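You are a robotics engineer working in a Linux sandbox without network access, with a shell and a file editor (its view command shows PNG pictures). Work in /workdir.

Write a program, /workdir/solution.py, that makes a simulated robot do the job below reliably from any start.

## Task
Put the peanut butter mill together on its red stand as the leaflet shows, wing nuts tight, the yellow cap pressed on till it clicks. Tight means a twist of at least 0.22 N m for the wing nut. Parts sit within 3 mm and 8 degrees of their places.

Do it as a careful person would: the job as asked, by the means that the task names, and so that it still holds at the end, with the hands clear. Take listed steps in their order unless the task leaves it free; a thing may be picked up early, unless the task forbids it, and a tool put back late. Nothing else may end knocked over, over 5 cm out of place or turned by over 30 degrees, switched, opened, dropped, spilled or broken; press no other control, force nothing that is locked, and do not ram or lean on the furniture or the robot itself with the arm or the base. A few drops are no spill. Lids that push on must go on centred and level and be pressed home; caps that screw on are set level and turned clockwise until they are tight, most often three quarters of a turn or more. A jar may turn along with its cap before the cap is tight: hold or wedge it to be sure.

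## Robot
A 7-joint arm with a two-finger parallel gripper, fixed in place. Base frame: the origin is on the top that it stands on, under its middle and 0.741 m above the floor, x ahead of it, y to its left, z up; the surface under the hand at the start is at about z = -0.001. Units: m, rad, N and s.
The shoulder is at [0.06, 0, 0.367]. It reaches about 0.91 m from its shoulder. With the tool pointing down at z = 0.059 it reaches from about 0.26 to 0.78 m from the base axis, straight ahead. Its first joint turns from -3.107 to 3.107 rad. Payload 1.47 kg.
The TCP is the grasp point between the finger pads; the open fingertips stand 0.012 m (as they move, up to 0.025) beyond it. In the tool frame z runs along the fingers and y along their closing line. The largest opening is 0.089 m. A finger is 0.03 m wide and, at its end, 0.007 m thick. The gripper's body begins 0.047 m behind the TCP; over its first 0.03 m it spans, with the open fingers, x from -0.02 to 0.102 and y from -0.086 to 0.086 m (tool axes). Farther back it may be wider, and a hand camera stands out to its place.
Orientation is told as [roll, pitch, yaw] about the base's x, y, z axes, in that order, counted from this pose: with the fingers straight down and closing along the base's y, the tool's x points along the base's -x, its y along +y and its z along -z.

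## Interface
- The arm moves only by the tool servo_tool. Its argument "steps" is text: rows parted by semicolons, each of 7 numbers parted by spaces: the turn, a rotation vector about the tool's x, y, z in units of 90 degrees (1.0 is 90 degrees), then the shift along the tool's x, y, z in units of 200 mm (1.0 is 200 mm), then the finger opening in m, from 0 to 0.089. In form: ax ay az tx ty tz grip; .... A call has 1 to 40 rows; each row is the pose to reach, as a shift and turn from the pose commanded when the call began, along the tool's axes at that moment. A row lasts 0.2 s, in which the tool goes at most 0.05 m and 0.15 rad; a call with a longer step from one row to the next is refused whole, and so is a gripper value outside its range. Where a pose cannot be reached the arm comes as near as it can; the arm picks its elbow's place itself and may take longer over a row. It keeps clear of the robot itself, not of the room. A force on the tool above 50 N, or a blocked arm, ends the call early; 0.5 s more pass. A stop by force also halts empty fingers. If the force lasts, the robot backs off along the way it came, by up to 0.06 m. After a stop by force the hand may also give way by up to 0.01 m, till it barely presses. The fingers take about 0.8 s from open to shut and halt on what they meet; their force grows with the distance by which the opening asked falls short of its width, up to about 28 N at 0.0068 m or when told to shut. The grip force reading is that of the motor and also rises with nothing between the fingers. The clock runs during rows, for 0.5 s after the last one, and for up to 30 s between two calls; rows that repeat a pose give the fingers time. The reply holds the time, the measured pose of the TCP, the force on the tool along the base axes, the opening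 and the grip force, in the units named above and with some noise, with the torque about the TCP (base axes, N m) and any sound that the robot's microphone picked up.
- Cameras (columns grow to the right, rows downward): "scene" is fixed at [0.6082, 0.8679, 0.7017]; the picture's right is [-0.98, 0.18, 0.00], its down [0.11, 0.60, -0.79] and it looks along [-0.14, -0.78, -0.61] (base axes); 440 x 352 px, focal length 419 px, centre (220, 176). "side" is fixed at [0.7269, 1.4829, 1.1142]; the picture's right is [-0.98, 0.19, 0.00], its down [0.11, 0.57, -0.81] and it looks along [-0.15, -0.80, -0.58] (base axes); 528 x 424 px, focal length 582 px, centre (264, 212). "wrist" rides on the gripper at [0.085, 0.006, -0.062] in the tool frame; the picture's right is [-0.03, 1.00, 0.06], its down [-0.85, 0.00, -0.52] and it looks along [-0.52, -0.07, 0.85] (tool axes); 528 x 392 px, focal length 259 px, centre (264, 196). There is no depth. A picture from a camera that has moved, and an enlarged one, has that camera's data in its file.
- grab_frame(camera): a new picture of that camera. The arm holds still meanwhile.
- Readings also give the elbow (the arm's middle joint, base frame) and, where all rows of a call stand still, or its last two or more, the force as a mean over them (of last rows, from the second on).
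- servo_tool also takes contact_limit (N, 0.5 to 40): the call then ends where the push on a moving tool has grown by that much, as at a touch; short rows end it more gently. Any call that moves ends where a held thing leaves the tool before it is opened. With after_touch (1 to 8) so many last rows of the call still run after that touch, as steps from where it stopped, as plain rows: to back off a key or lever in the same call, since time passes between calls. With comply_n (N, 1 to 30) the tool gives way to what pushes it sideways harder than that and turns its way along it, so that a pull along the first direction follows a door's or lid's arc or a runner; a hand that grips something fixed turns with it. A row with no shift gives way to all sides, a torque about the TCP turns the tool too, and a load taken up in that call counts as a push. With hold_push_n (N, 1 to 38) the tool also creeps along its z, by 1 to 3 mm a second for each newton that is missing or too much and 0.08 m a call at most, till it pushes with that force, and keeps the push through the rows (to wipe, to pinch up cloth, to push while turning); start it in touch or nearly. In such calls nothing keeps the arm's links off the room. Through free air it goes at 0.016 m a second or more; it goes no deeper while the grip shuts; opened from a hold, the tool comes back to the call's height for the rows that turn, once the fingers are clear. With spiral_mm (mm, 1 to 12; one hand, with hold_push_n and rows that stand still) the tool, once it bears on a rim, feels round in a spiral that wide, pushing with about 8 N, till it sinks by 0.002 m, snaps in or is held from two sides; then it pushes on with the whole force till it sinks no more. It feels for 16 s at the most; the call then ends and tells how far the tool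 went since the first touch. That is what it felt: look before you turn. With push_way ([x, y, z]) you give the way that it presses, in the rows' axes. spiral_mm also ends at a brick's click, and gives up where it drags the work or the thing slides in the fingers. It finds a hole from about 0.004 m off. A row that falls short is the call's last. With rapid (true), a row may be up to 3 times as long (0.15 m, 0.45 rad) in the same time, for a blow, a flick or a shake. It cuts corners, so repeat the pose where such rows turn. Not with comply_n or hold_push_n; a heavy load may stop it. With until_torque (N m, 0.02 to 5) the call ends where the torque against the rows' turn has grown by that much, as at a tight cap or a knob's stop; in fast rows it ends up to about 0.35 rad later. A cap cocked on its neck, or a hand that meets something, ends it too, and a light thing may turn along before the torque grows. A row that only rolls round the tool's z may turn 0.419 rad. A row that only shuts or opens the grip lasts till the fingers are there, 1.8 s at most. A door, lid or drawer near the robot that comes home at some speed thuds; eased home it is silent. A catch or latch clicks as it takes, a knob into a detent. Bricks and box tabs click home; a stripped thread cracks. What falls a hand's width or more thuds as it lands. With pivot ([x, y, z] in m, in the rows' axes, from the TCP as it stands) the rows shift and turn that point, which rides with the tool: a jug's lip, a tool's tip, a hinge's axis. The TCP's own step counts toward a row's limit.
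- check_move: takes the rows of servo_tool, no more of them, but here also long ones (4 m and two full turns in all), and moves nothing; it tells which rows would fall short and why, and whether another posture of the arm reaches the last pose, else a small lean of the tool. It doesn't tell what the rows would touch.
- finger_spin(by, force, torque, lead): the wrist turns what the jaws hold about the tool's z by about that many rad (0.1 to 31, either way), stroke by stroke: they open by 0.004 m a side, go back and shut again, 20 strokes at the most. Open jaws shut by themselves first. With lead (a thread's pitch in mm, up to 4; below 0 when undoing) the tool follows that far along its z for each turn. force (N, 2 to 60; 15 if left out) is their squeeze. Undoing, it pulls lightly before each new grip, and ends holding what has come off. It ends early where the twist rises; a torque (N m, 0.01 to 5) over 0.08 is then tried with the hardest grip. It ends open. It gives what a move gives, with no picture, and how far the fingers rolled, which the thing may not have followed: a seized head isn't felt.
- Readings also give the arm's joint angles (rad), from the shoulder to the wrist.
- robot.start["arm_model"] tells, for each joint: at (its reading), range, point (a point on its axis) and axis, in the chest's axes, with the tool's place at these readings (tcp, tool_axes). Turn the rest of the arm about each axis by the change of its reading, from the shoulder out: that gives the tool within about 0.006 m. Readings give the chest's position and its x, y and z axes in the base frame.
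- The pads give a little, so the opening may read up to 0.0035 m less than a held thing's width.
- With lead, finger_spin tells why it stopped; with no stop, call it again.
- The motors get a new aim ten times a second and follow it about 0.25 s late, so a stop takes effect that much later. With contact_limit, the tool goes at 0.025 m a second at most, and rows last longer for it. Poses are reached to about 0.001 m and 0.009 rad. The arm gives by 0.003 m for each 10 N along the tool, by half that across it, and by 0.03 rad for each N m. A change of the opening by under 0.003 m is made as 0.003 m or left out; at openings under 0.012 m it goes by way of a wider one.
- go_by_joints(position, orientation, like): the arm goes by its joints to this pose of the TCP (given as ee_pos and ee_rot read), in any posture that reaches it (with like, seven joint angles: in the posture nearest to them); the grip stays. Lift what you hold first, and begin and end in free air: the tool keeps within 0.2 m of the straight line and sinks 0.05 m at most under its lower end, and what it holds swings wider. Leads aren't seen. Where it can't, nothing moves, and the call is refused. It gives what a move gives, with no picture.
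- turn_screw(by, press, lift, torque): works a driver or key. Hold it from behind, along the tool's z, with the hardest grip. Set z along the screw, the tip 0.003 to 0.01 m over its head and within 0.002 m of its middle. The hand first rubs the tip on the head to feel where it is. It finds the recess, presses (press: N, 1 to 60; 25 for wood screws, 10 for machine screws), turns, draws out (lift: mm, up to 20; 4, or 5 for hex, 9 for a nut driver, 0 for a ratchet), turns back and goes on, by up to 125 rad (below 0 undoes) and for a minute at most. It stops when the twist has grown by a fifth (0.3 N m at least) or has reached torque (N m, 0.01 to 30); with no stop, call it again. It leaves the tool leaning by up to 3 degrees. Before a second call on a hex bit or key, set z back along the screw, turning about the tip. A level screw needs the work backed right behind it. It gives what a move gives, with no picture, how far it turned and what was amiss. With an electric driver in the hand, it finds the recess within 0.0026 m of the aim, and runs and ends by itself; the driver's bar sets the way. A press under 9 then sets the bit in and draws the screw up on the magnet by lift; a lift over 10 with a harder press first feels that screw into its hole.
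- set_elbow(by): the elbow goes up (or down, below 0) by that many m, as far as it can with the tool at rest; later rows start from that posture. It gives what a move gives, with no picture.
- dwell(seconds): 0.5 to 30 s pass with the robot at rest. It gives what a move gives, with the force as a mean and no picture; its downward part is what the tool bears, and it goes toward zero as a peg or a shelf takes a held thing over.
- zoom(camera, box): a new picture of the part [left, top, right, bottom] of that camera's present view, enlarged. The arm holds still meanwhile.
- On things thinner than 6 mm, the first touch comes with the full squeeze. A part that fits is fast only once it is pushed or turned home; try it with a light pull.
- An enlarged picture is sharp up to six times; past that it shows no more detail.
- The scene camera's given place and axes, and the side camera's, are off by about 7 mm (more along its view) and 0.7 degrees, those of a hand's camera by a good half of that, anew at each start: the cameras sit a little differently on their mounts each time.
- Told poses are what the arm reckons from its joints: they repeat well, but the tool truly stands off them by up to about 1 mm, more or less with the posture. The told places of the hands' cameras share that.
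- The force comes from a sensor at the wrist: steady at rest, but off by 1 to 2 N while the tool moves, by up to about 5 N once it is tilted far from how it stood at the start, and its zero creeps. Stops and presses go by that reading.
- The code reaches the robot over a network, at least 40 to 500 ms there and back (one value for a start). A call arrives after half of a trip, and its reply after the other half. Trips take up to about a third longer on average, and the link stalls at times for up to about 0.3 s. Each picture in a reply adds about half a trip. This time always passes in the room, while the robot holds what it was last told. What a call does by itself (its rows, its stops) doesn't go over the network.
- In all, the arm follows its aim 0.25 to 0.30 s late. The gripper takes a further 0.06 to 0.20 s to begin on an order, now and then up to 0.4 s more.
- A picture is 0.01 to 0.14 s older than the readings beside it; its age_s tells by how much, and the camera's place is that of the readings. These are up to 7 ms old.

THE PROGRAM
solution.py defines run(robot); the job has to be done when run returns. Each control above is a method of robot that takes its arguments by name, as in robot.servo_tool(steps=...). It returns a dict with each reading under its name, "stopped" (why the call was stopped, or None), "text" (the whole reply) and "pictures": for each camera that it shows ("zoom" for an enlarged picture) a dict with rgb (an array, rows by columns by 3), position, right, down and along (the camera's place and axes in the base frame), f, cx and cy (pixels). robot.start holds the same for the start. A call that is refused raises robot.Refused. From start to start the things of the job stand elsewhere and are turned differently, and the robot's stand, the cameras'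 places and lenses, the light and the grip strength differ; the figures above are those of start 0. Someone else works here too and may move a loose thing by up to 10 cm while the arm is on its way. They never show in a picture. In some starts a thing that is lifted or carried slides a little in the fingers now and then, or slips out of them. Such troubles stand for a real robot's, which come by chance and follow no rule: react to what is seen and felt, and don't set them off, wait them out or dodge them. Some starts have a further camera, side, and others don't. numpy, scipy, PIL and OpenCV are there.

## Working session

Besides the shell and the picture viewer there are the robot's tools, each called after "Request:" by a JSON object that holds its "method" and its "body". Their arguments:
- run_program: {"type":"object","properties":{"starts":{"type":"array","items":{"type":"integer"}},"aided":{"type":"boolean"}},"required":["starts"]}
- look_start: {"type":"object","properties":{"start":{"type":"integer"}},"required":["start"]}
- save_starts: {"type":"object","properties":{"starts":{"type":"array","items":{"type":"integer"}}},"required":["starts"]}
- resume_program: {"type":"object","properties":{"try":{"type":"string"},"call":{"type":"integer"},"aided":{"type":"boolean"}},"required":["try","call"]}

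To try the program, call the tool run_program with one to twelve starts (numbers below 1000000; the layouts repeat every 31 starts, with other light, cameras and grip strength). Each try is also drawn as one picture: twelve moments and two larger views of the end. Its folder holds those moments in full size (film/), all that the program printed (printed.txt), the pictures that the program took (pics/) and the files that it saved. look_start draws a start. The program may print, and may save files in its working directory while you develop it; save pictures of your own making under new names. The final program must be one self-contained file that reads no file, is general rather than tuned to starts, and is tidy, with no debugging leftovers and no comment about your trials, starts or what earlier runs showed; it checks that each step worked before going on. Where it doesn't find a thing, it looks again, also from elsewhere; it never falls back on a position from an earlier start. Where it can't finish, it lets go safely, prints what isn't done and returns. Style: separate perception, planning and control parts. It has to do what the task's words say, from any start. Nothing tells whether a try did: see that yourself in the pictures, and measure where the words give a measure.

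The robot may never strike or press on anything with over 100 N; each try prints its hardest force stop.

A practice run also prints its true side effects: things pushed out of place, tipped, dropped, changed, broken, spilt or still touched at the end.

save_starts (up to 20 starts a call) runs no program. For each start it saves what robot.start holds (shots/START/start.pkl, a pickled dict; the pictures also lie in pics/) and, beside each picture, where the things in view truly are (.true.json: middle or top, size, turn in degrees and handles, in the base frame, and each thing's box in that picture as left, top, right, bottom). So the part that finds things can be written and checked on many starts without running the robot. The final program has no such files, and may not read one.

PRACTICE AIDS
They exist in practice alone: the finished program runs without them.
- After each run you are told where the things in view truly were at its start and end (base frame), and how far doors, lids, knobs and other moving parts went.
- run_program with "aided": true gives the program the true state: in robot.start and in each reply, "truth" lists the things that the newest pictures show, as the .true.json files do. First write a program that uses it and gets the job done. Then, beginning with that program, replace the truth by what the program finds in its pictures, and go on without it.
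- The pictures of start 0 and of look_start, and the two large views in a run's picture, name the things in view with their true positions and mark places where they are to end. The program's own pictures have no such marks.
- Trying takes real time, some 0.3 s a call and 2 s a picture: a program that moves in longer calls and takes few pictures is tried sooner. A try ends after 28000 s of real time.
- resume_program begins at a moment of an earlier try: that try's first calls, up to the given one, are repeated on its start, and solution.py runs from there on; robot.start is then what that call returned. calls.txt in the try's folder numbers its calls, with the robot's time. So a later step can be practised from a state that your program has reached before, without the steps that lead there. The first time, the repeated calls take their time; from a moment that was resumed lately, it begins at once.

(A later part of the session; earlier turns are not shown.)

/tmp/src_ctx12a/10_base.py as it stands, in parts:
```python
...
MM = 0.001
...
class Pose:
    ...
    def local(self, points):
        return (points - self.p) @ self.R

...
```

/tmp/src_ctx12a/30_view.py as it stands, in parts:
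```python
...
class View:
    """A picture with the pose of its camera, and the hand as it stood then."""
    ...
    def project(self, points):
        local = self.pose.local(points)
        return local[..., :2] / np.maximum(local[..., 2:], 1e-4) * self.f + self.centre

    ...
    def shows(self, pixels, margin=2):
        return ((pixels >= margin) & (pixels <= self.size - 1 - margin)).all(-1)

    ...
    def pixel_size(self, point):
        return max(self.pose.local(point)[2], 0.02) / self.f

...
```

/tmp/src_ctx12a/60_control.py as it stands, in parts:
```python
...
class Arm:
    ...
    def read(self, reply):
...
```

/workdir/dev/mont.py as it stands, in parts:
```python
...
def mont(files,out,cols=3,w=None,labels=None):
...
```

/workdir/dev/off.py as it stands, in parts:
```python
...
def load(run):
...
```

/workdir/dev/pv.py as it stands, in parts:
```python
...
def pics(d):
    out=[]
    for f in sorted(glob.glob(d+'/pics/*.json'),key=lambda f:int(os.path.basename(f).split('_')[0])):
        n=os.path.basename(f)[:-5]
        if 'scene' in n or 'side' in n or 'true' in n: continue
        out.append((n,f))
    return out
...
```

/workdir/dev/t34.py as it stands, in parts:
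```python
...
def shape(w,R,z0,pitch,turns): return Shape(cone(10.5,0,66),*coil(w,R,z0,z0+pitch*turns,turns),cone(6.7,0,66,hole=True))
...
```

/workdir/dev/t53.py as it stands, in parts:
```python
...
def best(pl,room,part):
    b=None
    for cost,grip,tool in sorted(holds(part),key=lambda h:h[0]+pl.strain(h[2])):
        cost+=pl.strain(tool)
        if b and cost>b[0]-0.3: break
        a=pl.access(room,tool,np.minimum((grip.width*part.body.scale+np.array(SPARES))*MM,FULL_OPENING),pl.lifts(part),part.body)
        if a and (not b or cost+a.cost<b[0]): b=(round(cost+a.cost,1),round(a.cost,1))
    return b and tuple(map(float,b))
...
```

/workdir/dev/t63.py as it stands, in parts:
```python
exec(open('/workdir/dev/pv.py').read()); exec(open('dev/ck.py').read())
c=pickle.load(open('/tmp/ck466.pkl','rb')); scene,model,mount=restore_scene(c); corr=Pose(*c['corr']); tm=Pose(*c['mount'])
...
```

Request:
{"method": "run_program", "body": {"starts": [474,475,476,477,478,479]}}

```text
start 474: the program ran to its end; ended at 895 s after 495 calls; force stops 0; side effects: none; picture: runs/057_start474/film.png
truly, at the start (base frame, m): brass bush middle [0.785, 0.225, 0.007], turned -173.0 degrees; white thrust ring middle [0.38, 0.114, -0.004], turned 83.0 degrees; mill spindle middle [0.532, 0.109, 0.076], turned -65.0 degrees; toothed grinding plate middle [0.581, -0.05, 0.002], turned 41.0 degrees; feed worm middle [0.528, 0.324, 0.024], turned 76.0 degrees; red upper plate middle [0.267, -0.154, 0.004], turned -130.0 degrees; black spacer middle [0.426, 0.236, 0.001], turned 16.0 degrees; blue spring middle [0.341, 0.079, 0.0], turned -80.0 degrees; black spacer middle [0.367, -0.07, 0.001], turned -119.0 degrees; steel hopper middle [0.751,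 0.076, 0.021], turned -18.0 degrees; mill crank middle [0.469, -0.213, 0.022], turned -124.0 degrees; wing nut middle [0.681, 0.273, 0.0], turned -142.0 degrees; wing nut middle [0.298, 0.087, 0.0], turned 57.0 degrees; yellow end cap middle [0.341, -0.198, 0.0], turned -56.0 degrees; spindle block middle [0.532, 0.109, 0.012], turned 178.0 degrees
truly, at the end (base frame, m): brass bush middle [0.422, 0.015, 0.051], turned -126.0 degrees; white thrust ring middle [0.422, 0.015, 0.07], turned 9.0 degrees; mill spindle middle [0.422, 0.016, 0.118], turned -75.0 degrees; toothed grinding plate middle [0.422, 0.016, 0.09], turned 46.0 degrees; feed worm middle [0.422, 0.015, 0.133], turned 46.0 degrees; red upper plate middle [0.422, 0.015, 0.103], turned -134.0 degrees; black spacer middle [0.472, 0.067, 0.081], turned 10.0 degrees; steel hopper middle [0.421, 0.015, 0.134], turned -33.0 degrees; mill crank middle [0.385, -0.022, 0.193], turned -134.0 degrees; wing nut middle [0.371, -0.036, 0.126], turned -23.0 degrees; wing nut middle [0.472, 0.067, 0.126], turned 29.0 degrees; yellow end cap middle [0.421, 0.015, 0.196], turned -25.0 degrees; spindle block middle [0.532, 0.109, 0.012], turned 178.0 degrees
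The mill is put together.

start 475: the program ran to its end; ended at 980 s after 554 calls; force stops 0; side effects: none; picture: runs/057_start475/film.png
truly, at the start (base frame, m): brass bush middle [0.534, 0.366, 0.013], turned 95.0 degrees; white thrust ring middle [0.716, 0.273, 0.002], turned -47.0 degrees; mill spindle middle [0.599, 0.243, 0.079], turned 2.0 degrees; toothed grinding plate middle [0.711, 0.504, 0.008], turned -24.0 degrees; feed worm middle [0.232, 0.26, 0.029], turned 96.0 degrees; red upper plate middle [0.35, -0.074, 0.01], turned -117.0 degrees; black spacer middle [0.45, 0.307, 0.007], turned 111.0 degrees; blue spring middle [0.314, 0.218, 0.006], turned 126.0 degrees; black spacer middle [0.31, 0.155, 0.007], turned -149.0 degrees; blue spring middle [0.303, -0.191, 0.006], turned 43.0 degrees; steel hopper middle [0.665, 0.359, 0.026], turned 65.0 degrees; mill crank middle [0.462, -0.045, 0.027], turned 72.0 degrees; wing nut middle [0.365, 0.049, 0.006], turned 118.0 degrees; wing nut middle [0.505, 0.455, 0.006], turned -40.0 degrees; yellow end cap middle [0.202, -0.123, 0.006], turned -55.0 degrees; leaflet middle [0.737, -0.007, 0.135], turned -128.0 degrees
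truly, at the end (base frame, m): brass bush middle [0.453, 0.127, 0.055], turned 73.0 degrees; white thrust ring middle [0.453, 0.127, 0.074], turned -27.0 degrees; mill spindle middle [0.453, 0.128, 0.119], turned -8.0 degrees; toothed grinding plate middle [0.454, 0.128, 0.092], turned -7.0 degrees; feed worm middle [0.453, 0.128, 0.134], turned 52.0 degrees; red upper plate middle [0.453, 0.128, 0.104], turned -130.0 degrees; black spacer middle [0.498, 0.18, 0.084], turned 102.0 degrees; black spacer middle [0.409, 0.075, 0.084], turned 66.0 degrees; steel hopper middle [0.454, 0.127, 0.134], turned 87.0 degrees; mill crank middle [0.422, 0.088, 0.192], turned -128.0 degrees; wing nut middle [0.409, 0.074, 0.127], turned -23.0 degrees; wing nut middle [0.498, 0.18, 0.127], turned -124.0 degrees; yellow end cap middle [0.453, 0.128, 0.194], turned 9.0 degrees; spindle block middle [0.599, 0.243, 0.018], turned -105.0 degrees; leaflet middle [0.737, -0.007, 0.135], turned -128.0 degrees
Setback: the arm did not get through.
Setback: the blue spring is not between the fingers.
Setback: the blue spring is not where it was.
Setback: the wing nut is not seen in its seat.
The mill is put together.

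start 476: the program ran to its end; ended at 973 s after 499 calls; force stops 0; side effects: none; picture: runs/057_start476/film.png
truly, at the start (base frame, m): brass bush middle [0.709, 0.363, 0.012], turned -136.0 degrees; white thrust ring middle [0.527, 0.211, 0.001], turned -39.0 degrees; mill spindle middle [0.58, 0.258, 0.078], turned 61.0 degrees; toothed grinding plate middle [0.306, 0.176, 0.007], turned 8.0 degrees; feed worm middle [0.578, -0.011, 0.029], turned 137.0 degrees; red upper plate middle [0.353, -0.085, 0.01], turned 37.0 degrees; black spacer middle [0.568, -0.054, 0.006], turned 160.0 degrees; black spacer middle [0.445, -0.093, 0.006], turned 114.0 degrees; blue spring middle [0.458, 0.29, 0.005], turned -111.0 degrees; steel hopper middle [0.821, 0.349, 0.025], turned 166.0 degrees; mill crank middle [0.348, -0.19, 0.026], turned 21.0 degrees; wing nut middle [0.334, 0.11, 0.005], turned -65.0 degrees; wing nut middle [0.666, -0.03, 0.005], turned 88.0 degrees; yellow end cap middle [0.271, 0.044, 0.005], turned -161.0 degrees; spindle block middle [0.58, 0.258, 0.017], turned -128.0 degrees
truly, at the end (base frame, m): brass bush middle [0.475, 0.067, 0.054], turned -89.0 degrees; white thrust ring middle [0.476, 0.067, 0.072], turned -142.0 degrees; mill spindle middle [0.475, 0.067, 0.118], turned 48.0 degrees; toothed grinding plate middle [0.476, 0.067, 0.091], turned -132.0 degrees; feed worm middle [0.476, 0.067, 0.132], turned 167.0 degrees; red upper plate middle [0.475, 0.067, 0.103], turned 47.0 degrees; blue spring middle [0.428, 0.017, 0.107], turned -139.0 degrees; steel hopper middle [0.475, 0.067, 0.133], turned 154.0 degrees; mill crank middle [0.441, 0.03, 0.189], turned -132.0 degrees; wing nut middle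 [0.521, 0.118, 0.125], turned -101.0 degrees; wing nut middle [0.429, 0.017, 0.125], turned -131.0 degrees; yellow end cap middle [0.475, 0.067, 0.192], turned 176.0 degrees; spindle block middle [0.58, 0.258, 0.017], turned -128.0 degrees
The mill is put together.

start 477: the program ran to its end; ended at 1250 s after 623 calls; force stops 0; side effects: none; picture: runs/057_start477/film.png
truly, at the start (base frame, m): brass bush middle [0.278, 0.063, 0.013], turned 130.0 degrees; white thrust ring middle [0.586, 0.007, 0.002], turned -41.0 degrees; mill spindle middle [0.575, 0.197, 0.078], turned 70.0 degrees; toothed grinding plate middle [0.481, 0.134, 0.008], turned 44.0 degrees; feed worm middle [0.618, 0.044, 0.029], turned 53.0 degrees; red upper plate middle [0.273, -0.16, 0.01], turned -142.0 degrees; black spacer middle [0.308, -0.002, 0.007], turned 119.0 degrees; blue spring middle [0.508, 0.295, 0.006], turned -37.0 degrees; black spacer middle [0.516, -0.115, 0.007], turned 22.0 degrees; blue spring middle [0.771, 0.154, 0.006], turned 46.0 degrees; steel hopper middle [0.752, -0.027, 0.026], turned -108.0 degrees; mill crank middle [0.187, -0.011, 0.026], turned -22.0 degrees; wing nut middle [0.271, -0.355, 0.006], turned 27.0 degrees; wing nut middle [0.332, -0.293, 0.006], turned -82.0 degrees; yellow end cap middle [0.138, -0.169, 0.006], turned 98.0 degrees; spindle block middle [0.575, 0.197, 0.018], turned -118.0 degrees
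truly, at the end (base frame, m): brass bush middle [0.403, -0.031, 0.054], turned 51.0 degrees; white thrust ring middle [0.403, -0.031, 0.072], turned -15.0 degrees; mill spindle middle [0.403, -0.031, 0.117], turned 40.0 degrees; toothed grinding plate middle [0.404, -0.031, 0.09], turned 40.0 degrees; feed worm middle [0.403, -0.031, 0.131], turned 40.0 degrees; red upper plate middle [0.403, -0.03, 0.102], turned 41.0 degrees; black spacer middle [0.453, 0.014, 0.082], turned -4.0 degrees; blue spring middle [0.351, -0.075, 0.106], turned -71.0 degrees; black spacer middle [0.352, -0.075, 0.082], turned -101.0 degrees; blue spring middle [0.454, 0.014, 0.106], turned 101.0 degrees; steel hopper middle [0.403, -0.031, 0.132], turned -66.0 degrees; mill crank middle [0.365, -0.062, 0.188], turned -140.0 degrees; wing nut middle [0.453, 0.014, 0.124], turned -156.0 degrees; wing nut middle [0.352, -0.075, 0.124], turned -49.0 degrees; yellow end cap middle [0.403, -0.031, 0.19], turned 5.0 degrees; leaflet middle [0.566, -0.291, 0.136], turned -135.0 degrees
Setback: the toothed plate slipped out of the fingers.
Setback: the upper plate has tipped between the fingers.
Setback: the upper plate slipped out of the fingers.
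Setback: the wing nut slipped out of the fingers.
The mill is put together.

start 478: the program ran to its end; ended at 1311 s after 638 calls; force stops 0; side effects: none; picture: runs/057_start478/film.png
truly, at the start (base frame, m): brass bush middle [0.44, 0.456, 0.014], turned 126.0 degrees; white thrust ring middle [0.504, 0.39, 0.003], turned -4.0 degrees; mill spindle middle [0.313, 0.255, 0.08], turned 118.0 degrees; toothed grinding plate middle [0.429, 0.146, 0.009], turned -142.0 degrees; feed worm middle [0.412, 0.253, 0.03], turned 18.0 degrees; red upper plate middle [0.74, 0.311, 0.011], turned 2.0 degrees; black spacer middle [0.679, 0.051, 0.008], turned 90.0 degrees; blue spring middle [0.699, 0.168, 0.007], turned -81.0 degrees; black spacer middle [0.569, 0.19, 0.008], turned 59.0 degrees; blue spring middle [0.495, 0.14, 0.007], turned 149.0 degrees; steel hopper middle [0.295, 0.384, 0.027], turned -172.0 degrees; mill crank middle [0.615, 0.382, 0.028], turned -70.0 degrees; wing nut middle [0.413, 0.024, 0.007], turned -157.0 degrees; wing nut middle [0.494, 0.451, 0.007], turned 178.0 degrees; yellow end cap middle [0.185, 0.196, 0.007], turned -134.0 degrees; spindle block middle [0.313, 0.255, 0.019], turned -22.0 degrees
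truly, at the end (base frame, m): brass bush middle [0.532, 0.273, 0.056], turned 114.0 degrees; white thrust ring middle [0.531, 0.273, 0.075], turned -9.0 degrees; mill spindle middle [0.532, 0.273, 0.12], turned 125.0 degrees; toothed grinding plate middle [0.532, 0.273, 0.093], turned -175.0 degrees; feed worm middle [0.532, 0.273, 0.135], turned 126.0 degrees; red upper plate middle [0.532, 0.273, 0.105], turned 2.0 degrees; black spacer middle [0.463, 0.271, 0.085], turned 76.0 degrees; blue spring middle [0.6, 0.275, 0.109], turned -64.0 degrees; black spacer middle [0.601, 0.275, 0.085], turned 130.0 degrees; steel hopper middle [0.531, 0.272, 0.135], turned 160.0 degrees; mill crank middle [0.583, 0.277, 0.192], turned 5.0 degrees; wing nut middle [0.463, 0.27, 0.128], turned 50.0 degrees; wing nut middle [0.601, 0.275, 0.128], turned -46.0 degrees; yellow end cap middle [0.532, 0.273, 0.195], turned -118.0 degrees; spindle block middle [0.313, 0.255, 0.019], turned -22.0 degrees
Setback: the feed worm is not between the fingers.
Setback: the wing nut slipped out of the fingers.
Setback: the crank slipped out of the fingers.
The mill is put together.

start 479: the program ran to its end; ended at 1116 s after 585 calls; force stops 0; side effects: none; picture: runs/057_start479/film.png
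truly, at the start (base frame, m): brass bush middle [0.697, 0.437, 0.008], turned -79.0 degrees; white thrust ring middle [0.384, 0.44, -0.003], turned -123.0 degrees; mill spindle middle [0.614, 0.401, 0.078], turned 170.0 degrees; toothed grinding plate middle [0.345, 0.342, 0.003], turned -64.0 degrees; feed worm middle [0.601, 0.585, 0.025], turned -137.0 degrees; red upper plate middle [0.581, 0.157, 0.005], turned -126.0 degrees; black spacer middle [0.26, 0.221, 0.002], turned -26.0 degrees; blue spring middle [0.573, 0.288, 0.001], turned 101.0 degrees; black spacer middle [0.223, 0.195, 0.002], turned -56.0 degrees; blue spring middle [0.317, -0.083, 0.001], turned -177.0 degrees; steel hopper middle [0.784, 0.209, 0.022], turned -11.0 degrees; mill crank middle [0.302, 0.119, 0.023], turned -154.0 degrees; wing nut middle [0.335, -0.162, 0.001], turned -147.0 degrees; wing nut middle [0.496, 0.281, 0.001], turned 146.0 degrees; yellow end cap middle [0.519, 0.366, 0.001], turned -54.0 degrees
truly, at the end (base frame, m): brass bush middle [0.439, 0.192, 0.052], turned -62.0 degrees; white thrust ring middle [0.439, 0.193, 0.071], turned 179.0 degrees; mill spindle middle [0.439, 0.193, 0.119], turned 167.0 degrees; toothed grinding plate middle [0.439, 0.193, 0.091], turned -73.0 degrees; feed worm middle [0.439, 0.192, 0.134], turned -133.0 degrees; red upper plate middle [0.438, 0.193, 0.104], turned -132.0 degrees; black spacer middle [0.487, 0.245, 0.082], turned -38.0 degrees; blue spring middle [0.488, 0.245, 0.108], turned 102.0 degrees; black spacer middle [0.39, 0.139, 0.082], turned 141.0 degrees; steel hopper middle [0.439, 0.193, 0.135], turned 36.0 degrees; mill crank middle [0.403, 0.154, 0.195], turned -133.0 degrees; wing nut middle [0.487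, 0.245, 0.127], turned 110.0 degrees; wing nut middle [0.39, 0.139, 0.127], turned 16.0 degrees; yellow end cap middle [0.439, 0.192, 0.198], turned -67.0 degrees
Setback: the toothed plate slipped out of the fingers.
Setback: the wing nut slipped out of the fingers.
Setback: the black spacer is not between the fingers.
Setback: the black spacer is not where it was.
The mill is put together.
```

```bash
cd /workdir && cat dev/ends.py; ls runs/057_start475/film; python - <<'EOF'
import cv2,glob
print([cv2.imread(f).shape for f in sorted(glob.glob('/workdir/runs/057_start475/film/*'))][-4:])
EOF
awk '{print $4}' runs/057_start475/calls.txt | uniq -c | awk '{n+=$1; printf "%s:%s%d ", n, substr($2,1,2), $1}'
```

```text
import sys,glob,cv2,numpy as np
run=sys.argv[1]
tiles=[]
for d in sorted(glob.glob(f'runs/{run}_start*')):
    f=sorted(glob.glob(d+'/film/11_*'))[0]
    im=cv2.imread(f)
    im=cv2.resize(im,(660,528),interpolation=cv2.INTER_CUBIC)
    cv2.putText(im,d.split('_')[-1],(5,20),0,0.7,(0,255,255),2)
    tiles.append(im)
while len(tiles)%3: tiles.append(np.zeros_like(tiles[0]))
cv2.imwrite(f'/tmp/ends_{run}.png',np.vstack([np.hstack(tiles[i:i+3]) for i in range(0,len(tiles),3)]))
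00_0s.png
01_40s.png
02_82s.png
03_128s.png
04_160s.png
05_236s.png
06_303s.png
07_428s.png
08_531s.png
09_730s.png
10_859s.png
11_980s.png
[(400, 640, 3), (400, 640, 3), (400, 640, 3), (400, 640, 3)]
1:go1 2:gr1 3:go1 4:gr1 5:go1 6:gr1 7:go1 8:gr1 9:go1 10:zo1 11:go1 12:gr1 17:zo5 18:go1 19:gr1 24:zo5 25:go1 26:gr1 31:zo5 32:go1 33:gr1 38:zo5 39:go1 40:gr1 45:zo5 46:go1 47:gr1 52:zo5 53:se1 54:go1 58:se4 59:go1 60:zo1 64:se4 66:go2 67:se1 69:zo2 73:se4 74:zo1 75:se1 77:go2 78:zo1 82:se4 84:go2 85:se1 87:zo2 91:se4 92:zo1 93:se1 94:go1 95:zo1 99:se4 100:go1 101:se1 103:zo2 107:se4 108:zo1 109:se1 110:go1 111:zo1 115:se4 117:go2 118:se1 120:zo2 125:se5 126:zo1 127:se1 128:go1 129:zo1 130:go1 131:zo1 135:se4 136:go1 137:se1 139:zo2 144:se5 145:zo1 146:se1 147:go1 148:zo1 152:se4 153:go1 154:se1 156:zo2 160:se4 161:zo1 162:se1 164:go2 165:zo1 169:se4 171:go2 172:se1 174:zo2 178:se4 179:zo1 180:se1 181:go1 182:zo1 186:se4 187:go1 188:se1 190:zo2 195:se5 196:zo1 197:se1 198:go1 199:zo1 205:se6 206:zo1 207:se1 208:go1 209:gr1 213:zo4 214:go1 215:gr1 219:zo4 220:go1 223:zo3 224:go1 227:zo3 228:se1 229:go1 230:zo1 234:se4 236:go2 237:se1 239:zo2 243:se4 244:zo1 245:se1 247:go2 248:zo1 252:se4 255:go3 256:se1 258:zo2 262:se4 263:zo1 264:se1 266:go2 267:zo1 271:se4 273:go2 274:se1 276:zo2 280:se4 281:zo1 282:se1 284:go2 285:gr1 289:zo4 290:go1 291:gr1 295:zo4 296:go1 297:gr1 301:zo4 302:go1 306:zo4 307:go1 311:zo4 312:go1 316:zo4 317:se1 319:go2 320:zo1 375:se55 377:go2 378:zo1 382:se4 385:go3 390:se5 391:zo1 393:go2 394:zo1 395:se1 396:zo1 400:se4 407:go7 412:se5 413:zo1 414:se1 416:go2 417:zo1 421:se4 423:go2 424:se1 426:zo2 430:se4 431:zo1 432:se1 433:go1 434:zo1 487:se53 488:go1 489:zo1 493:se4 494:go1 495:se1 497:zo2 502:se5 503:zo1 504:se1 506:go2 507:zo1 511:se4 513:go2 514:se1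 516:zo2 521:se5 522:zo1 523:se1 525:go2 526:zo1 530:se4 532:go2 533:se1 535:zo2 539:se4 541:zo2 542:se1 543:go1 554:se11 
```

```bash
cd /workdir && python dev/ends.py 056 && python dev/ends.py 057 && python - <<'EOF'
import cv2,glob,numpy as np
T=[]
for d in sorted(glob.glob('runs/05[67]_start*')):
    im=cv2.imread(sorted(glob.glob(d+'/film/11_*'))[0])
    c=cv2.resize(im[70:290,200:390],None,fx=1.7,fy=1.7,interpolation=cv2.INTER_CUBIC); cv2.putText(c,d[-3:],(5,20),0,.7,(0,255,255),2); T.append(c)
cv2.imwrite('/tmp/ends12.png',np.vstack([np.hstack(T[:6]),np.hstack(T[6:])]))
EOF
sed -n '53,70p;125,132p' runs/057_start475/calls.txt | tr '\n' ';'; python - <<'EOF'
exec(open('/workdir/dev/pv.py').read())
ims=[]
for k,studs in {474:[(.371,-.036),(.472,.067)],475:[(.409,.074),(.498,.18)],476:[(.521,.118),(.429,.017)],468:[(.368,0)],471:[(.499,.053)],472:[(.444,-.227)],478:[(.463,.27)],479:[(.39,.139)]}.items():
    d=glob.glob(f'runs/05[67]_start{k}')[0]; P=pics(d)
    for s in studs:
        q=np.r_[s,.105]; best=None
        for n,f in P[::-1]:
            p=json.load(open(f)); p['rgb']=np.zeros((392,528,3),np.uint8); v=View(p); u=v.project(q)
            if v.pose.local(q)[2]>.05 and v.shows(u,50) and v.pixel_size(q)<.3*MM: best=f; break
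        im=cv2.imread(best[:-4]+'png'); cv2.putText(im,str(k),(60,30),0,1,(0,255,255),2); ims.append(im)
mont(ims,'/tmp/springs.png',4,400)
EOF
```

```text
53 40.0 s servo_tool;54 44.0 s go_by_joints;55 45.4 s servo_tool;56 48.6 s servo_tool;57 50.1 s servo_tool;58 70.2 s servo_tool;59 72.4 s go_by_joints;60 72.5 s zoom;61 73.6 s servo_tool;62 75.5 s servo_tool;63 77.5 s servo_tool;64 79.1 s servo_tool;65 81.5 s go_by_joints;66 82.6 s go_by_joints;67 84.3 s servo_tool;68 84.4 s zoom;69 84.9 s zoom;70 86.2 s servo_tool;125 179.9 s servo_tool;126 180.0 s zoom;127 182.0 s servo_tool;128 184.8 s go_by_joints;129 184.9 s zoom;130 186.7 s go_by_joints;131 186.8 s zoom;132 188.0 s servo_tool;
```

View /tmp/ends12.png

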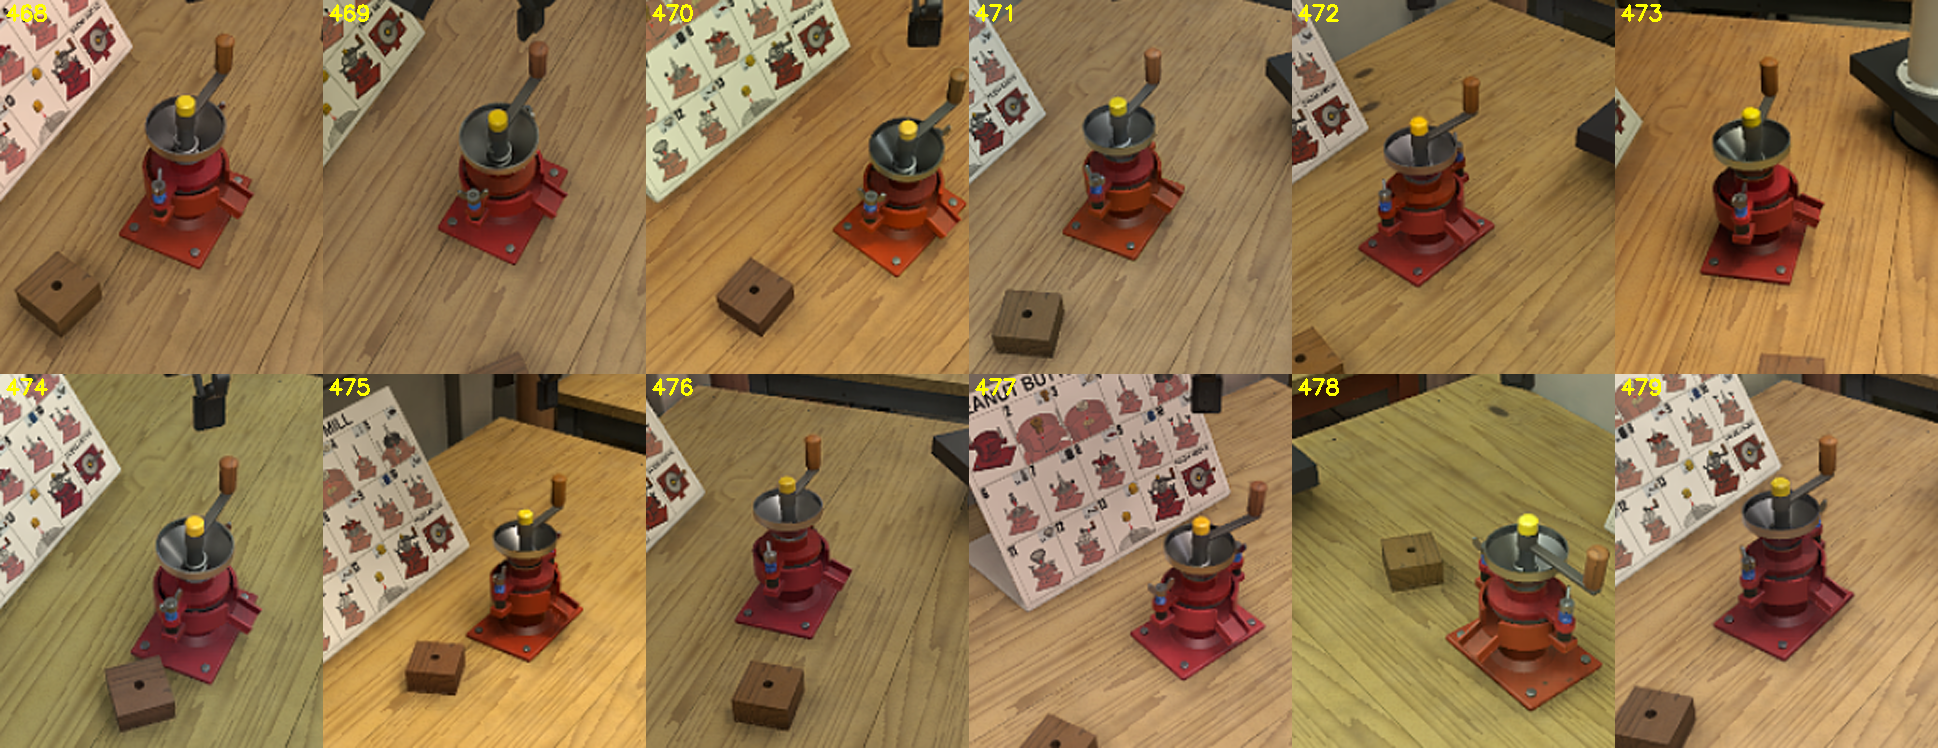

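View /tmp/springs.png

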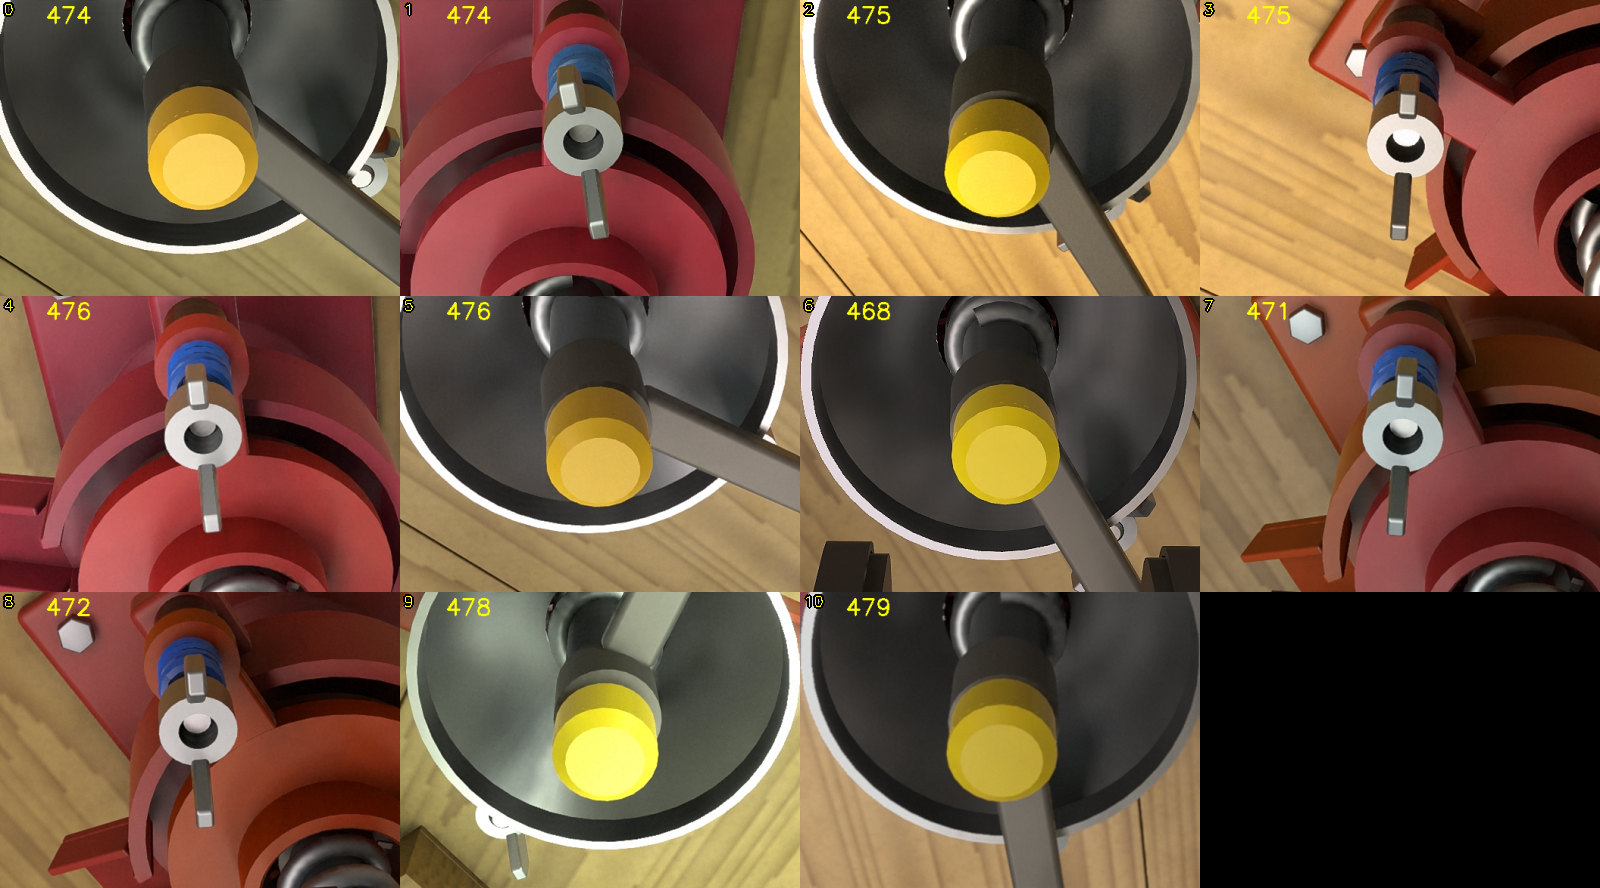

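```bash
cd /workdir && cat > dev/studs.py <<'EOF'
exec(open('/workdir/dev/pv.py').read())
ims=[]
for k,*s in eval(sys.argv[1]):
    d=sorted(glob.glob(f'runs/*_start{k}'))[-1]; q=np.r_[s,.105]
    for n,f in pics(d)[::-1][12:]:
        p=json.load(open(f)); p['rgb']=np.zeros((392,528,3),np.uint8); v=View(p); u=v.project(q)
        if v.pose.local(q)[2]>.05 and v.shows(u,50) and abs(u[0]-264)<90 and v.pixel_size(q)<.22*MM: break
    im=cv2.imread(f[:-4]+'png')[:,110:420].copy(); cv2.putText(im,str(k),(40,380),0,1,(0,255,255),2); ims.append(im)
mont(ims,'/tmp/springs.png',6,260)
EOF
python dev/studs.py "[(474,.371,-.036),(475,.409,.074),(476,.429,.017),(468,.368,0),(478,.463,.27),(479,.39,.139)]"; md5sum solution.py
```

```text
11810b1970704ec6b4886a5a0ff07107  solution.py
```

View /tmp/springs.png

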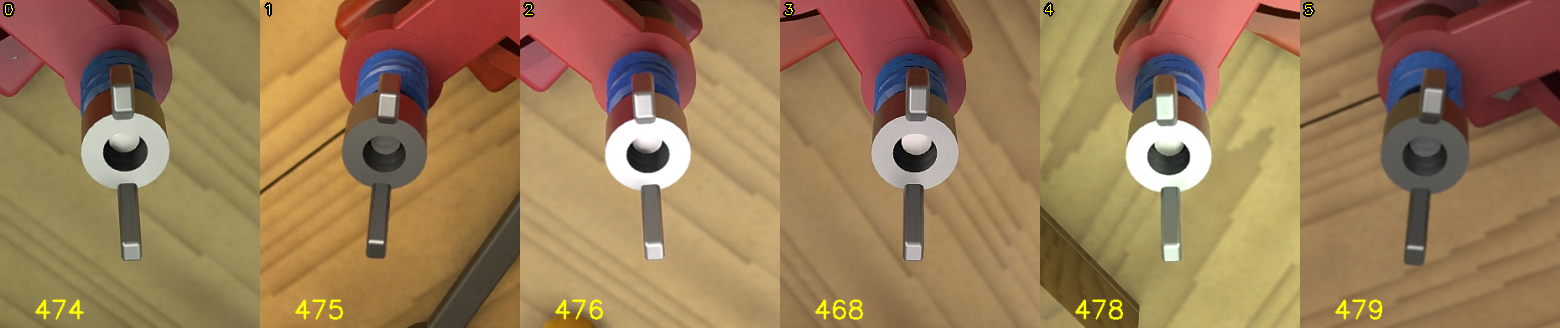

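Request:
{"method": "run_program", "body": {"starts": [480,481,482,483,484,485]}}

```text
start 480: the program ran to its end; ended at 1030 s after 487 calls; force stops 0; side effects: none; picture: runs/058_start480/film.png
truly, at the start (base frame, m): brass bush middle [0.717, 0.14, 0.01], turned -109.0 degrees; white thrust ring middle [0.58, 0.345, -0.001], turned -122.0 degrees; mill spindle middle [0.659, 0.066, 0.076], turned -162.0 degrees; toothed grinding plate middle [0.309, 0.178, 0.005], turned -123.0 degrees; feed worm middle [0.641, 0.385, 0.026], turned -115.0 degrees; red upper plate middle [0.331, -0.265, 0.007], turned 90.0 degrees; black spacer middle [0.597, -0.08, 0.003], turned -50.0 degrees; blue spring middle [0.374, -0.042, 0.002], turned 114.0 degrees; black spacer middle [0.279, -0.093, 0.003], turned -158.0 degrees; blue spring middle [0.35, 0.091, 0.002], turned -138.0 degrees; steel hopper middle [0.819, 0.235, 0.023], turned 96.0 degrees; mill crank middle [0.492, -0.128, 0.023], turned -42.0 degrees; wing nut middle [0.474, 0.243, 0.003], turned 168.0 degrees; wing nut middle [0.43, 0.22, 0.003], turned 20.0 degrees; yellow end cap middle [0.378, -0.143, 0.002], turned 50.0 degrees; spindle block middle [0.659, 0.066, 0.014], turned -134.0 degrees
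truly, at the end (base frame, m): brass bush middle [0.468, 0.059, 0.052], turned -110.0 degrees; white thrust ring middle [0.468, 0.059, 0.07], turned 178.0 degrees; mill spindle middle [0.467, 0.06, 0.116], turned -134.0 degrees; toothed grinding plate middle [0.468, 0.059, 0.089], turned 106.0 degrees; feed worm middle [0.467, 0.06, 0.131], turned -134.0 degrees; red upper plate middle [0.467, 0.06, 0.101], turned -136.0 degrees; black spacer middle [0.418, 0.012, 0.08], turned -170.0 degrees; blue spring middle [0.418, 0.011, 0.105], turned 83.0 degrees; black spacer middle [0.517, 0.108, 0.08], turned -98.0 degrees; blue spring middle [0.516, 0.108, 0.105], turned -153.0 degrees; steel hopper middle [0.467, 0.059, 0.131], turned 40.0 degrees; mill crank middle [0.432, 0.023, 0.188], turned -134.0 degrees; wing nut middle [0.418, 0.011, 0.124], turned 2.0 degrees; wing nut middle [0.516, 0.108, 0.124], turned 44.0 degrees; yellow end cap middle [0.467, 0.06, 0.191], turned 94.0 degrees; spindle block middle [0.659, 0.066, 0.014], turned -134.0 degrees
The mill is put together.

start 481: the program ran to its end; ended at 937 s after 489 calls; force stops 0; side effects: none; picture: runs/058_start481/film.png
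truly, at the start (base frame, m): brass bush middle [0.509, 0.38, 0.013], turned 18.0 degrees; white thrust ring middle [0.816, 0.215, 0.001], turned 119.0 degrees; mill spindle middle [0.539, 0.287, 0.081], turned -11.0 degrees; toothed grinding plate middle [0.584, 0.096, 0.008], turned 58.0 degrees; feed worm middle [0.455, -0.016, 0.03], turned -146.0 degrees; red upper plate middle [0.29, -0.112, 0.01], turned -110.0 degrees; black spacer middle [0.435, 0.324, 0.006], turned 128.0 degrees; blue spring middle [0.233, 0.214, 0.005], turned -2.0 degrees; black spacer middle [0.325, 0.249, 0.006], turned -36.0 degrees; blue spring middle [0.257, 0.089, 0.005], turned -126.0 degrees; steel hopper middle [0.679, 0.196, 0.026], turned 180.0 degrees; mill crank middle [0.485, -0.088, 0.027], turned -124.0 degrees; wing nut middle [0.28, -0.222, 0.006], turned -55.0 degrees; wing nut middle [0.363, 0.463, 0.006], turned 140.0 degrees; yellow end cap middle [0.363, 0.195, 0.005], turned 167.0 degrees; leaflet middle [0.732, -0.058, 0.121], turned -121.0 degrees
truly, at the end (base frame, m): brass bush middle [0.428, 0.085, 0.056], turned -21.0 degrees; white thrust ring middle [0.429, 0.085, 0.075], turned 155.0 degrees; mill spindle middle [0.429, 0.086, 0.123], turned -9.0 degrees; toothed grinding plate middle [0.429, 0.086, 0.095], turned 171.0 degrees; feed worm middle [0.429, 0.085, 0.137], turned -128.0 degrees; red upper plate middle [0.428, 0.086, 0.107], turned -130.0 degrees; black spacer middle [0.383, 0.031, 0.086], turned 148.0 degrees; blue spring middle [0.383, 0.031, 0.111], turned -72.0 degrees; black spacer middle [0.473, 0.141, 0.086], turned 166.0 degrees; steel hopper middle [0.429, 0.085, 0.138], turned 156.0 degrees; mill crank middle [0.396, 0.045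, 0.197], turned -129.0 degrees; wing nut middle [0.383, 0.03, 0.13], turned -78.0 degrees; wing nut middle [0.473, 0.14, 0.13], turned 89.0 degrees; yellow end cap middle [0.428, 0.085, 0.2], turned 112.0 degrees; spindle block middle [0.539, 0.287, 0.018], turned -128.0 degrees
The mill is put together.

start 482: the program ran to its end; ended at 1068 s after 531 calls; force stops 0; side effects: none; picture: runs/058_start482/film.png
truly, at the start (base frame, m): brass bush middle [0.448, 0.415, 0.008], turned 122.0 degrees; white thrust ring middle [0.571, 0.072, -0.003], turned -151.0 degrees; mill spindle middle [0.518, 0.271, 0.075], turned 13.0 degrees; toothed grinding plate middle [0.626, 0.142, 0.004], turned 135.0 degrees; feed worm middle [0.643, 0.394, 0.025], turned -27.0 degrees; red upper plate middle [0.371, 0.255, 0.006], turned -140.0 degrees; black spacer middle [0.379, 0.401, 0.002], turned 65.0 degrees; blue spring middle [0.431, -0.179, 0.001], turned 106.0 degrees; black spacer middle [0.434, -0.04, 0.002], turned -22.0 degrees; blue spring middle [0.276, 0.061, 0.001], turned -126.0 degrees; steel hopper middle [0.719, 0.188, 0.022], turned 112.0 degrees; mill crank middle [0.339, -0.053, 0.022], turned 152.0 degrees; wing nut middle [0.616, 0.526, 0.002], turned 63.0 degrees; wing nut middle [0.6, 0.354, 0.002], turned -171.0 degrees; yellow end cap middle [0.312, 0.083, 0.001], turned -165.0 degrees; spindle block middle [0.518, 0.271, 0.013], turned -139.0 degrees
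truly, at the end (base frame, m): brass bush middle [0.457, 0.136, 0.05], turned 99.0 degrees; white thrust ring middle [0.457, 0.136, 0.069], turned -61.0 degrees; mill spindle middle [0.456, 0.136, 0.115], turned -9.0 degrees; toothed grinding plate middle [0.457, 0.136, 0.088], turned 51.0 degrees; feed worm middle [0.457, 0.136, 0.129], turned -69.0 degrees; red upper plate middle [0.457, 0.137, 0.1], turned -128.0 degrees; black spacer middle [0.499, 0.19, 0.079], turned 58.0 degrees; black spacer middle [0.414, 0.082, 0.079], turned -136.0 degrees; steel hopper middle [0.457, 0.136, 0.13], turned 105.0 degrees; mill crank middle [0.424, 0.096, 0.186], turned -129.0 degrees; wing nut middle [0.498, 0.19, 0.122], turned 95.0 degrees; wing nut middle [0.414, 0.082, 0.122], turned 16.0 degrees; yellow end cap middle [0.456, 0.136, 0.19], turned -53.0 degrees; spindle block middle [0.518, 0.271, 0.013], turned -139.0 degrees
Setback: the white ring is not between the fingers.
Setback: the white ring is not where it was.
The mill is put together.

start 483: the program ran to its end; ended at 1060 s after 537 calls; force stops 0; side effects: none; picture: runs/058_start483/film.png
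truly, at the start (base frame, m): brass bush middle [0.342, 0.341, 0.015], turned 2.0 degrees; white thrust ring middle [0.556, 0.093, 0.004], turned 144.0 degrees; mill spindle middle [0.479, 0.231, 0.083], turned -28.0 degrees; toothed grinding plate middle [0.703, 0.338, 0.01], turned 55.0 degrees; feed worm middle [0.823, 0.118, 0.032], turned -106.0 degrees; red upper plate middle [0.253, -0.08, 0.012], turned -143.0 degrees; black spacer middle [0.254, 0.175, 0.009], turned 89.0 degrees; blue spring middle [0.266, 0.027, 0.008], turned 37.0 degrees; black spacer middle [0.289, 0.129, 0.009], turned -20.0 degrees; blue spring middle [0.58, -0.031, 0.008], turned -143.0 degrees; steel hopper middle [0.636, 0.174, 0.029], turned -142.0 degrees; mill crank middle [0.458, -0.074, 0.029], turned 90.0 degrees; wing nut middle [0.38, -0.262, 0.008], turned 131.0 degrees; wing nut middle [0.382, -0.142, 0.008], turned 116.0 degrees; yellow end cap middle [0.535, 0.482, 0.008], turned 177.0 degrees; spindle block middle [0.479, 0.231, 0.02], turned -125.0 degrees
truly, at the end (base frame, m): brass bush middle [0.412, 0.069, 0.058], turned -33.0 degrees; white thrust ring middle [0.412, 0.07, 0.077], turned 123.0 degrees; mill spindle middle [0.412, 0.069, 0.124], turned -22.0 degrees; toothed grinding plate middle [0.413, 0.069, 0.096], turned 38.0 degrees; feed worm middle [0.412, 0.068, 0.138], turned -82.0 degrees; red upper plate middle [0.412, 0.07, 0.108], turned -140.0 degrees; black spacer middle [0.358, 0.025, 0.087], turned -80.0 degrees; black spacer middle [0.466, 0.115, 0.087], turned -25.0 degrees; steel hopper middle [0.412, 0.069, 0.139], turned -101.0 degrees; mill crank middle [0.371, 0.036, 0.197], turned -142.0 degrees; wing nut middle [0.358, 0.024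, 0.131], turned -146.0 degrees; wing nut middle [0.465, 0.115, 0.131], turned -7.0 degrees; yellow end cap middle [0.412, 0.068, 0.2], turned 139.0 degrees; spindle block middle [0.478, 0.231, 0.02], turned -125.0 degrees
Setback: the feed worm is not seen in its seat.
The mill is put together.

start 484: the program ran to its end; ended at 942 s after 482 calls; force stops 0; side effects: none; picture: runs/058_start484/film.png
truly, at the start (base frame, m): brass bush middle [0.602, 0.037, 0.013], turned 76.0 degrees; white thrust ring middle [0.484, 0.108, 0.002], turned -115.0 degrees; mill spindle middle [0.321, -0.018, 0.079], turned -93.0 degrees; toothed grinding plate middle [0.644, -0.205, 0.008], turned -96.0 degrees; feed worm middle [0.237, -0.16, 0.029], turned -67.0 degrees; red upper plate middle [0.715, -0.052, 0.01], turned -19.0 degrees; black spacer middle [0.585, -0.23, 0.007], turned 52.0 degrees; blue spring middle [0.269, 0.135, 0.006], turned 50.0 degrees; black spacer middle [0.796, -0.144, 0.007], turned 139.0 degrees; blue spring middle [0.75, -0.162, 0.006], turned -6.0 degrees; steel hopper middle [0.471, -0.3, 0.026], turned 85.0 degrees; mill crank middle [0.767, 0.138, 0.027], turned 87.0 degrees; wing nut middle [0.593, 0.137, 0.006], turned -7.0 degrees; wing nut middle [0.293, -0.125, 0.006], turned 101.0 degrees; yellow end cap middle [0.488, -0.221, 0.006], turned 52.0 degrees; spindle block middle [0.321, -0.018, 0.018], turned -5.0 degrees
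truly, at the end (base frame, m): white thrust ring middle [0.531, -0.051, 0.073], turned -98.0 degrees; mill spindle middle [0.531, -0.051, 0.118], turned -120.0 degrees; toothed grinding plate middle [0.531, -0.051, 0.091], turned -120.0 degrees; feed worm middle [0.531, -0.051, 0.132], turned -59.0 degrees; red upper plate middle [0.532, -0.051, 0.103], turned 0.0 degrees; black spacer middle [0.599, -0.051, 0.083], turned 81.0 degrees; blue spring middle [0.464, -0.053, 0.107], turned -6.0 degrees; black spacer middle [0.464, -0.053, 0.083], turned -10.0 degrees; blue spring middle [0.599, -0.051, 0.107], turned 14.0 degrees; steel hopper middle [0.532, -0.051, 0.133], turned 72.0 degrees; mill crank middle [0.582, -0.052, 0.189], turned 0.0 degrees; wing nut middle [0.599, -0.051, 0.125], turned -1.0 degrees; wing nut middle [0.464, -0.052, 0.125], turned 9.0 degrees; yellow end cap middle [0.532, -0.051, 0.192], turned 81.0 degrees; spindle block middle [0.321, -0.018, 0.018], turned -5.0 degrees
Setback: the arm did not get through.
The mill is put together.

start 485: the program ran to its end; ended at 1017 s after 575 calls; force stops 0; side effects: none; picture: runs/058_start485/film.png
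truly, at the start (base frame, m): brass bush middle [0.56, -0.273, 0.007], turned -79.0 degrees; white thrust ring middle [0.346, -0.092, -0.004], turned -14.0 degrees; mill spindle middle [0.664, -0.177, 0.073], turned -39.0 degrees; toothed grinding plate middle [0.833, -0.164, 0.002], turned -37.0 degrees; feed worm middle [0.621, -0.256, 0.023], turned 159.0 degrees; red upper plate middle [0.209, -0.272, 0.004], turned 168.0 degrees; black spacer middle [0.673, -0.311, 0.001], turned 13.0 degrees; black spacer middle [0.409, -0.03, 0.001], turned -85.0 degrees; steel hopper middle [0.698, -0.506, 0.02], turned 125.0 degrees; mill crank middle [0.206, -0.354, 0.02], turned -160.0 degrees; wing nut middle [0.373, -0.401, 0.0], turned -116.0 degrees; wing nut middle [0.518, -0.33, 0.0], turned -31.0 degrees; yellow end cap middle [0.403, -0.129, 0.0], turned 117.0 degrees
truly, at the end (base frame, m): brass bush middle [0.417, -0.231, 0.049], turned -82.0 degrees; white thrust ring middle [0.417, -0.23, 0.067], turned 3.0 degrees; mill spindle middle [0.417, -0.231, 0.113], turned -59.0 degrees; toothed grinding plate middle [0.417, -0.231, 0.086], turned -59.0 degrees; feed worm middle [0.417, -0.231, 0.127], turned 121.0 degrees; red upper plate middle [0.417, -0.23, 0.098], turned 1.0 degrees; black spacer middle [0.349, -0.232, 0.077], turned -44.0 degrees; black spacer middle [0.486, -0.228, 0.077], turned -98.0 degrees; steel hopper middle [0.417, -0.23, 0.128], turned 154.0 degrees; mill crank middle [0.367, -0.232, 0.184], turned -179.0 degrees; wing nut middle [0.486, -0.228, 0.12], turned -10.0 degrees; wing nut middle [0.348, -0.233, 0.12], turned -151.0 degrees; yellow end cap middle [0.417, -0.231, 0.187], turned -16.0 degrees
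Setback: the blue spring is not between the fingers.
Setback: the blue spring is not where it was.
The mill is put together.
```

```bash
cd /workdir && python dev/studs.py "[(481,.473,.14),(482,.498,.19),(482,.414,.082),(483,.358,.024),(483,.465,.115),(485,.486,-.228),(485,.348,-.233)]"; python - <<'EOF'
exec(open('/workdir/dev/pv.py').read())
P=pics('runs/058_start484'); a=cv2.imread('/tmp/springs.png')
for j,(n,f) in enumerate(P[43:48]): a[a.shape[0]//2:a.shape[0]//2+193,260*(j+1):260*(j+2)]=cv2.resize(cv2.imread(f[:-4]+'png'),(260,193))
cv2.imwrite('/tmp/springs.png',a)
EOF
```

```text
(no output)
```

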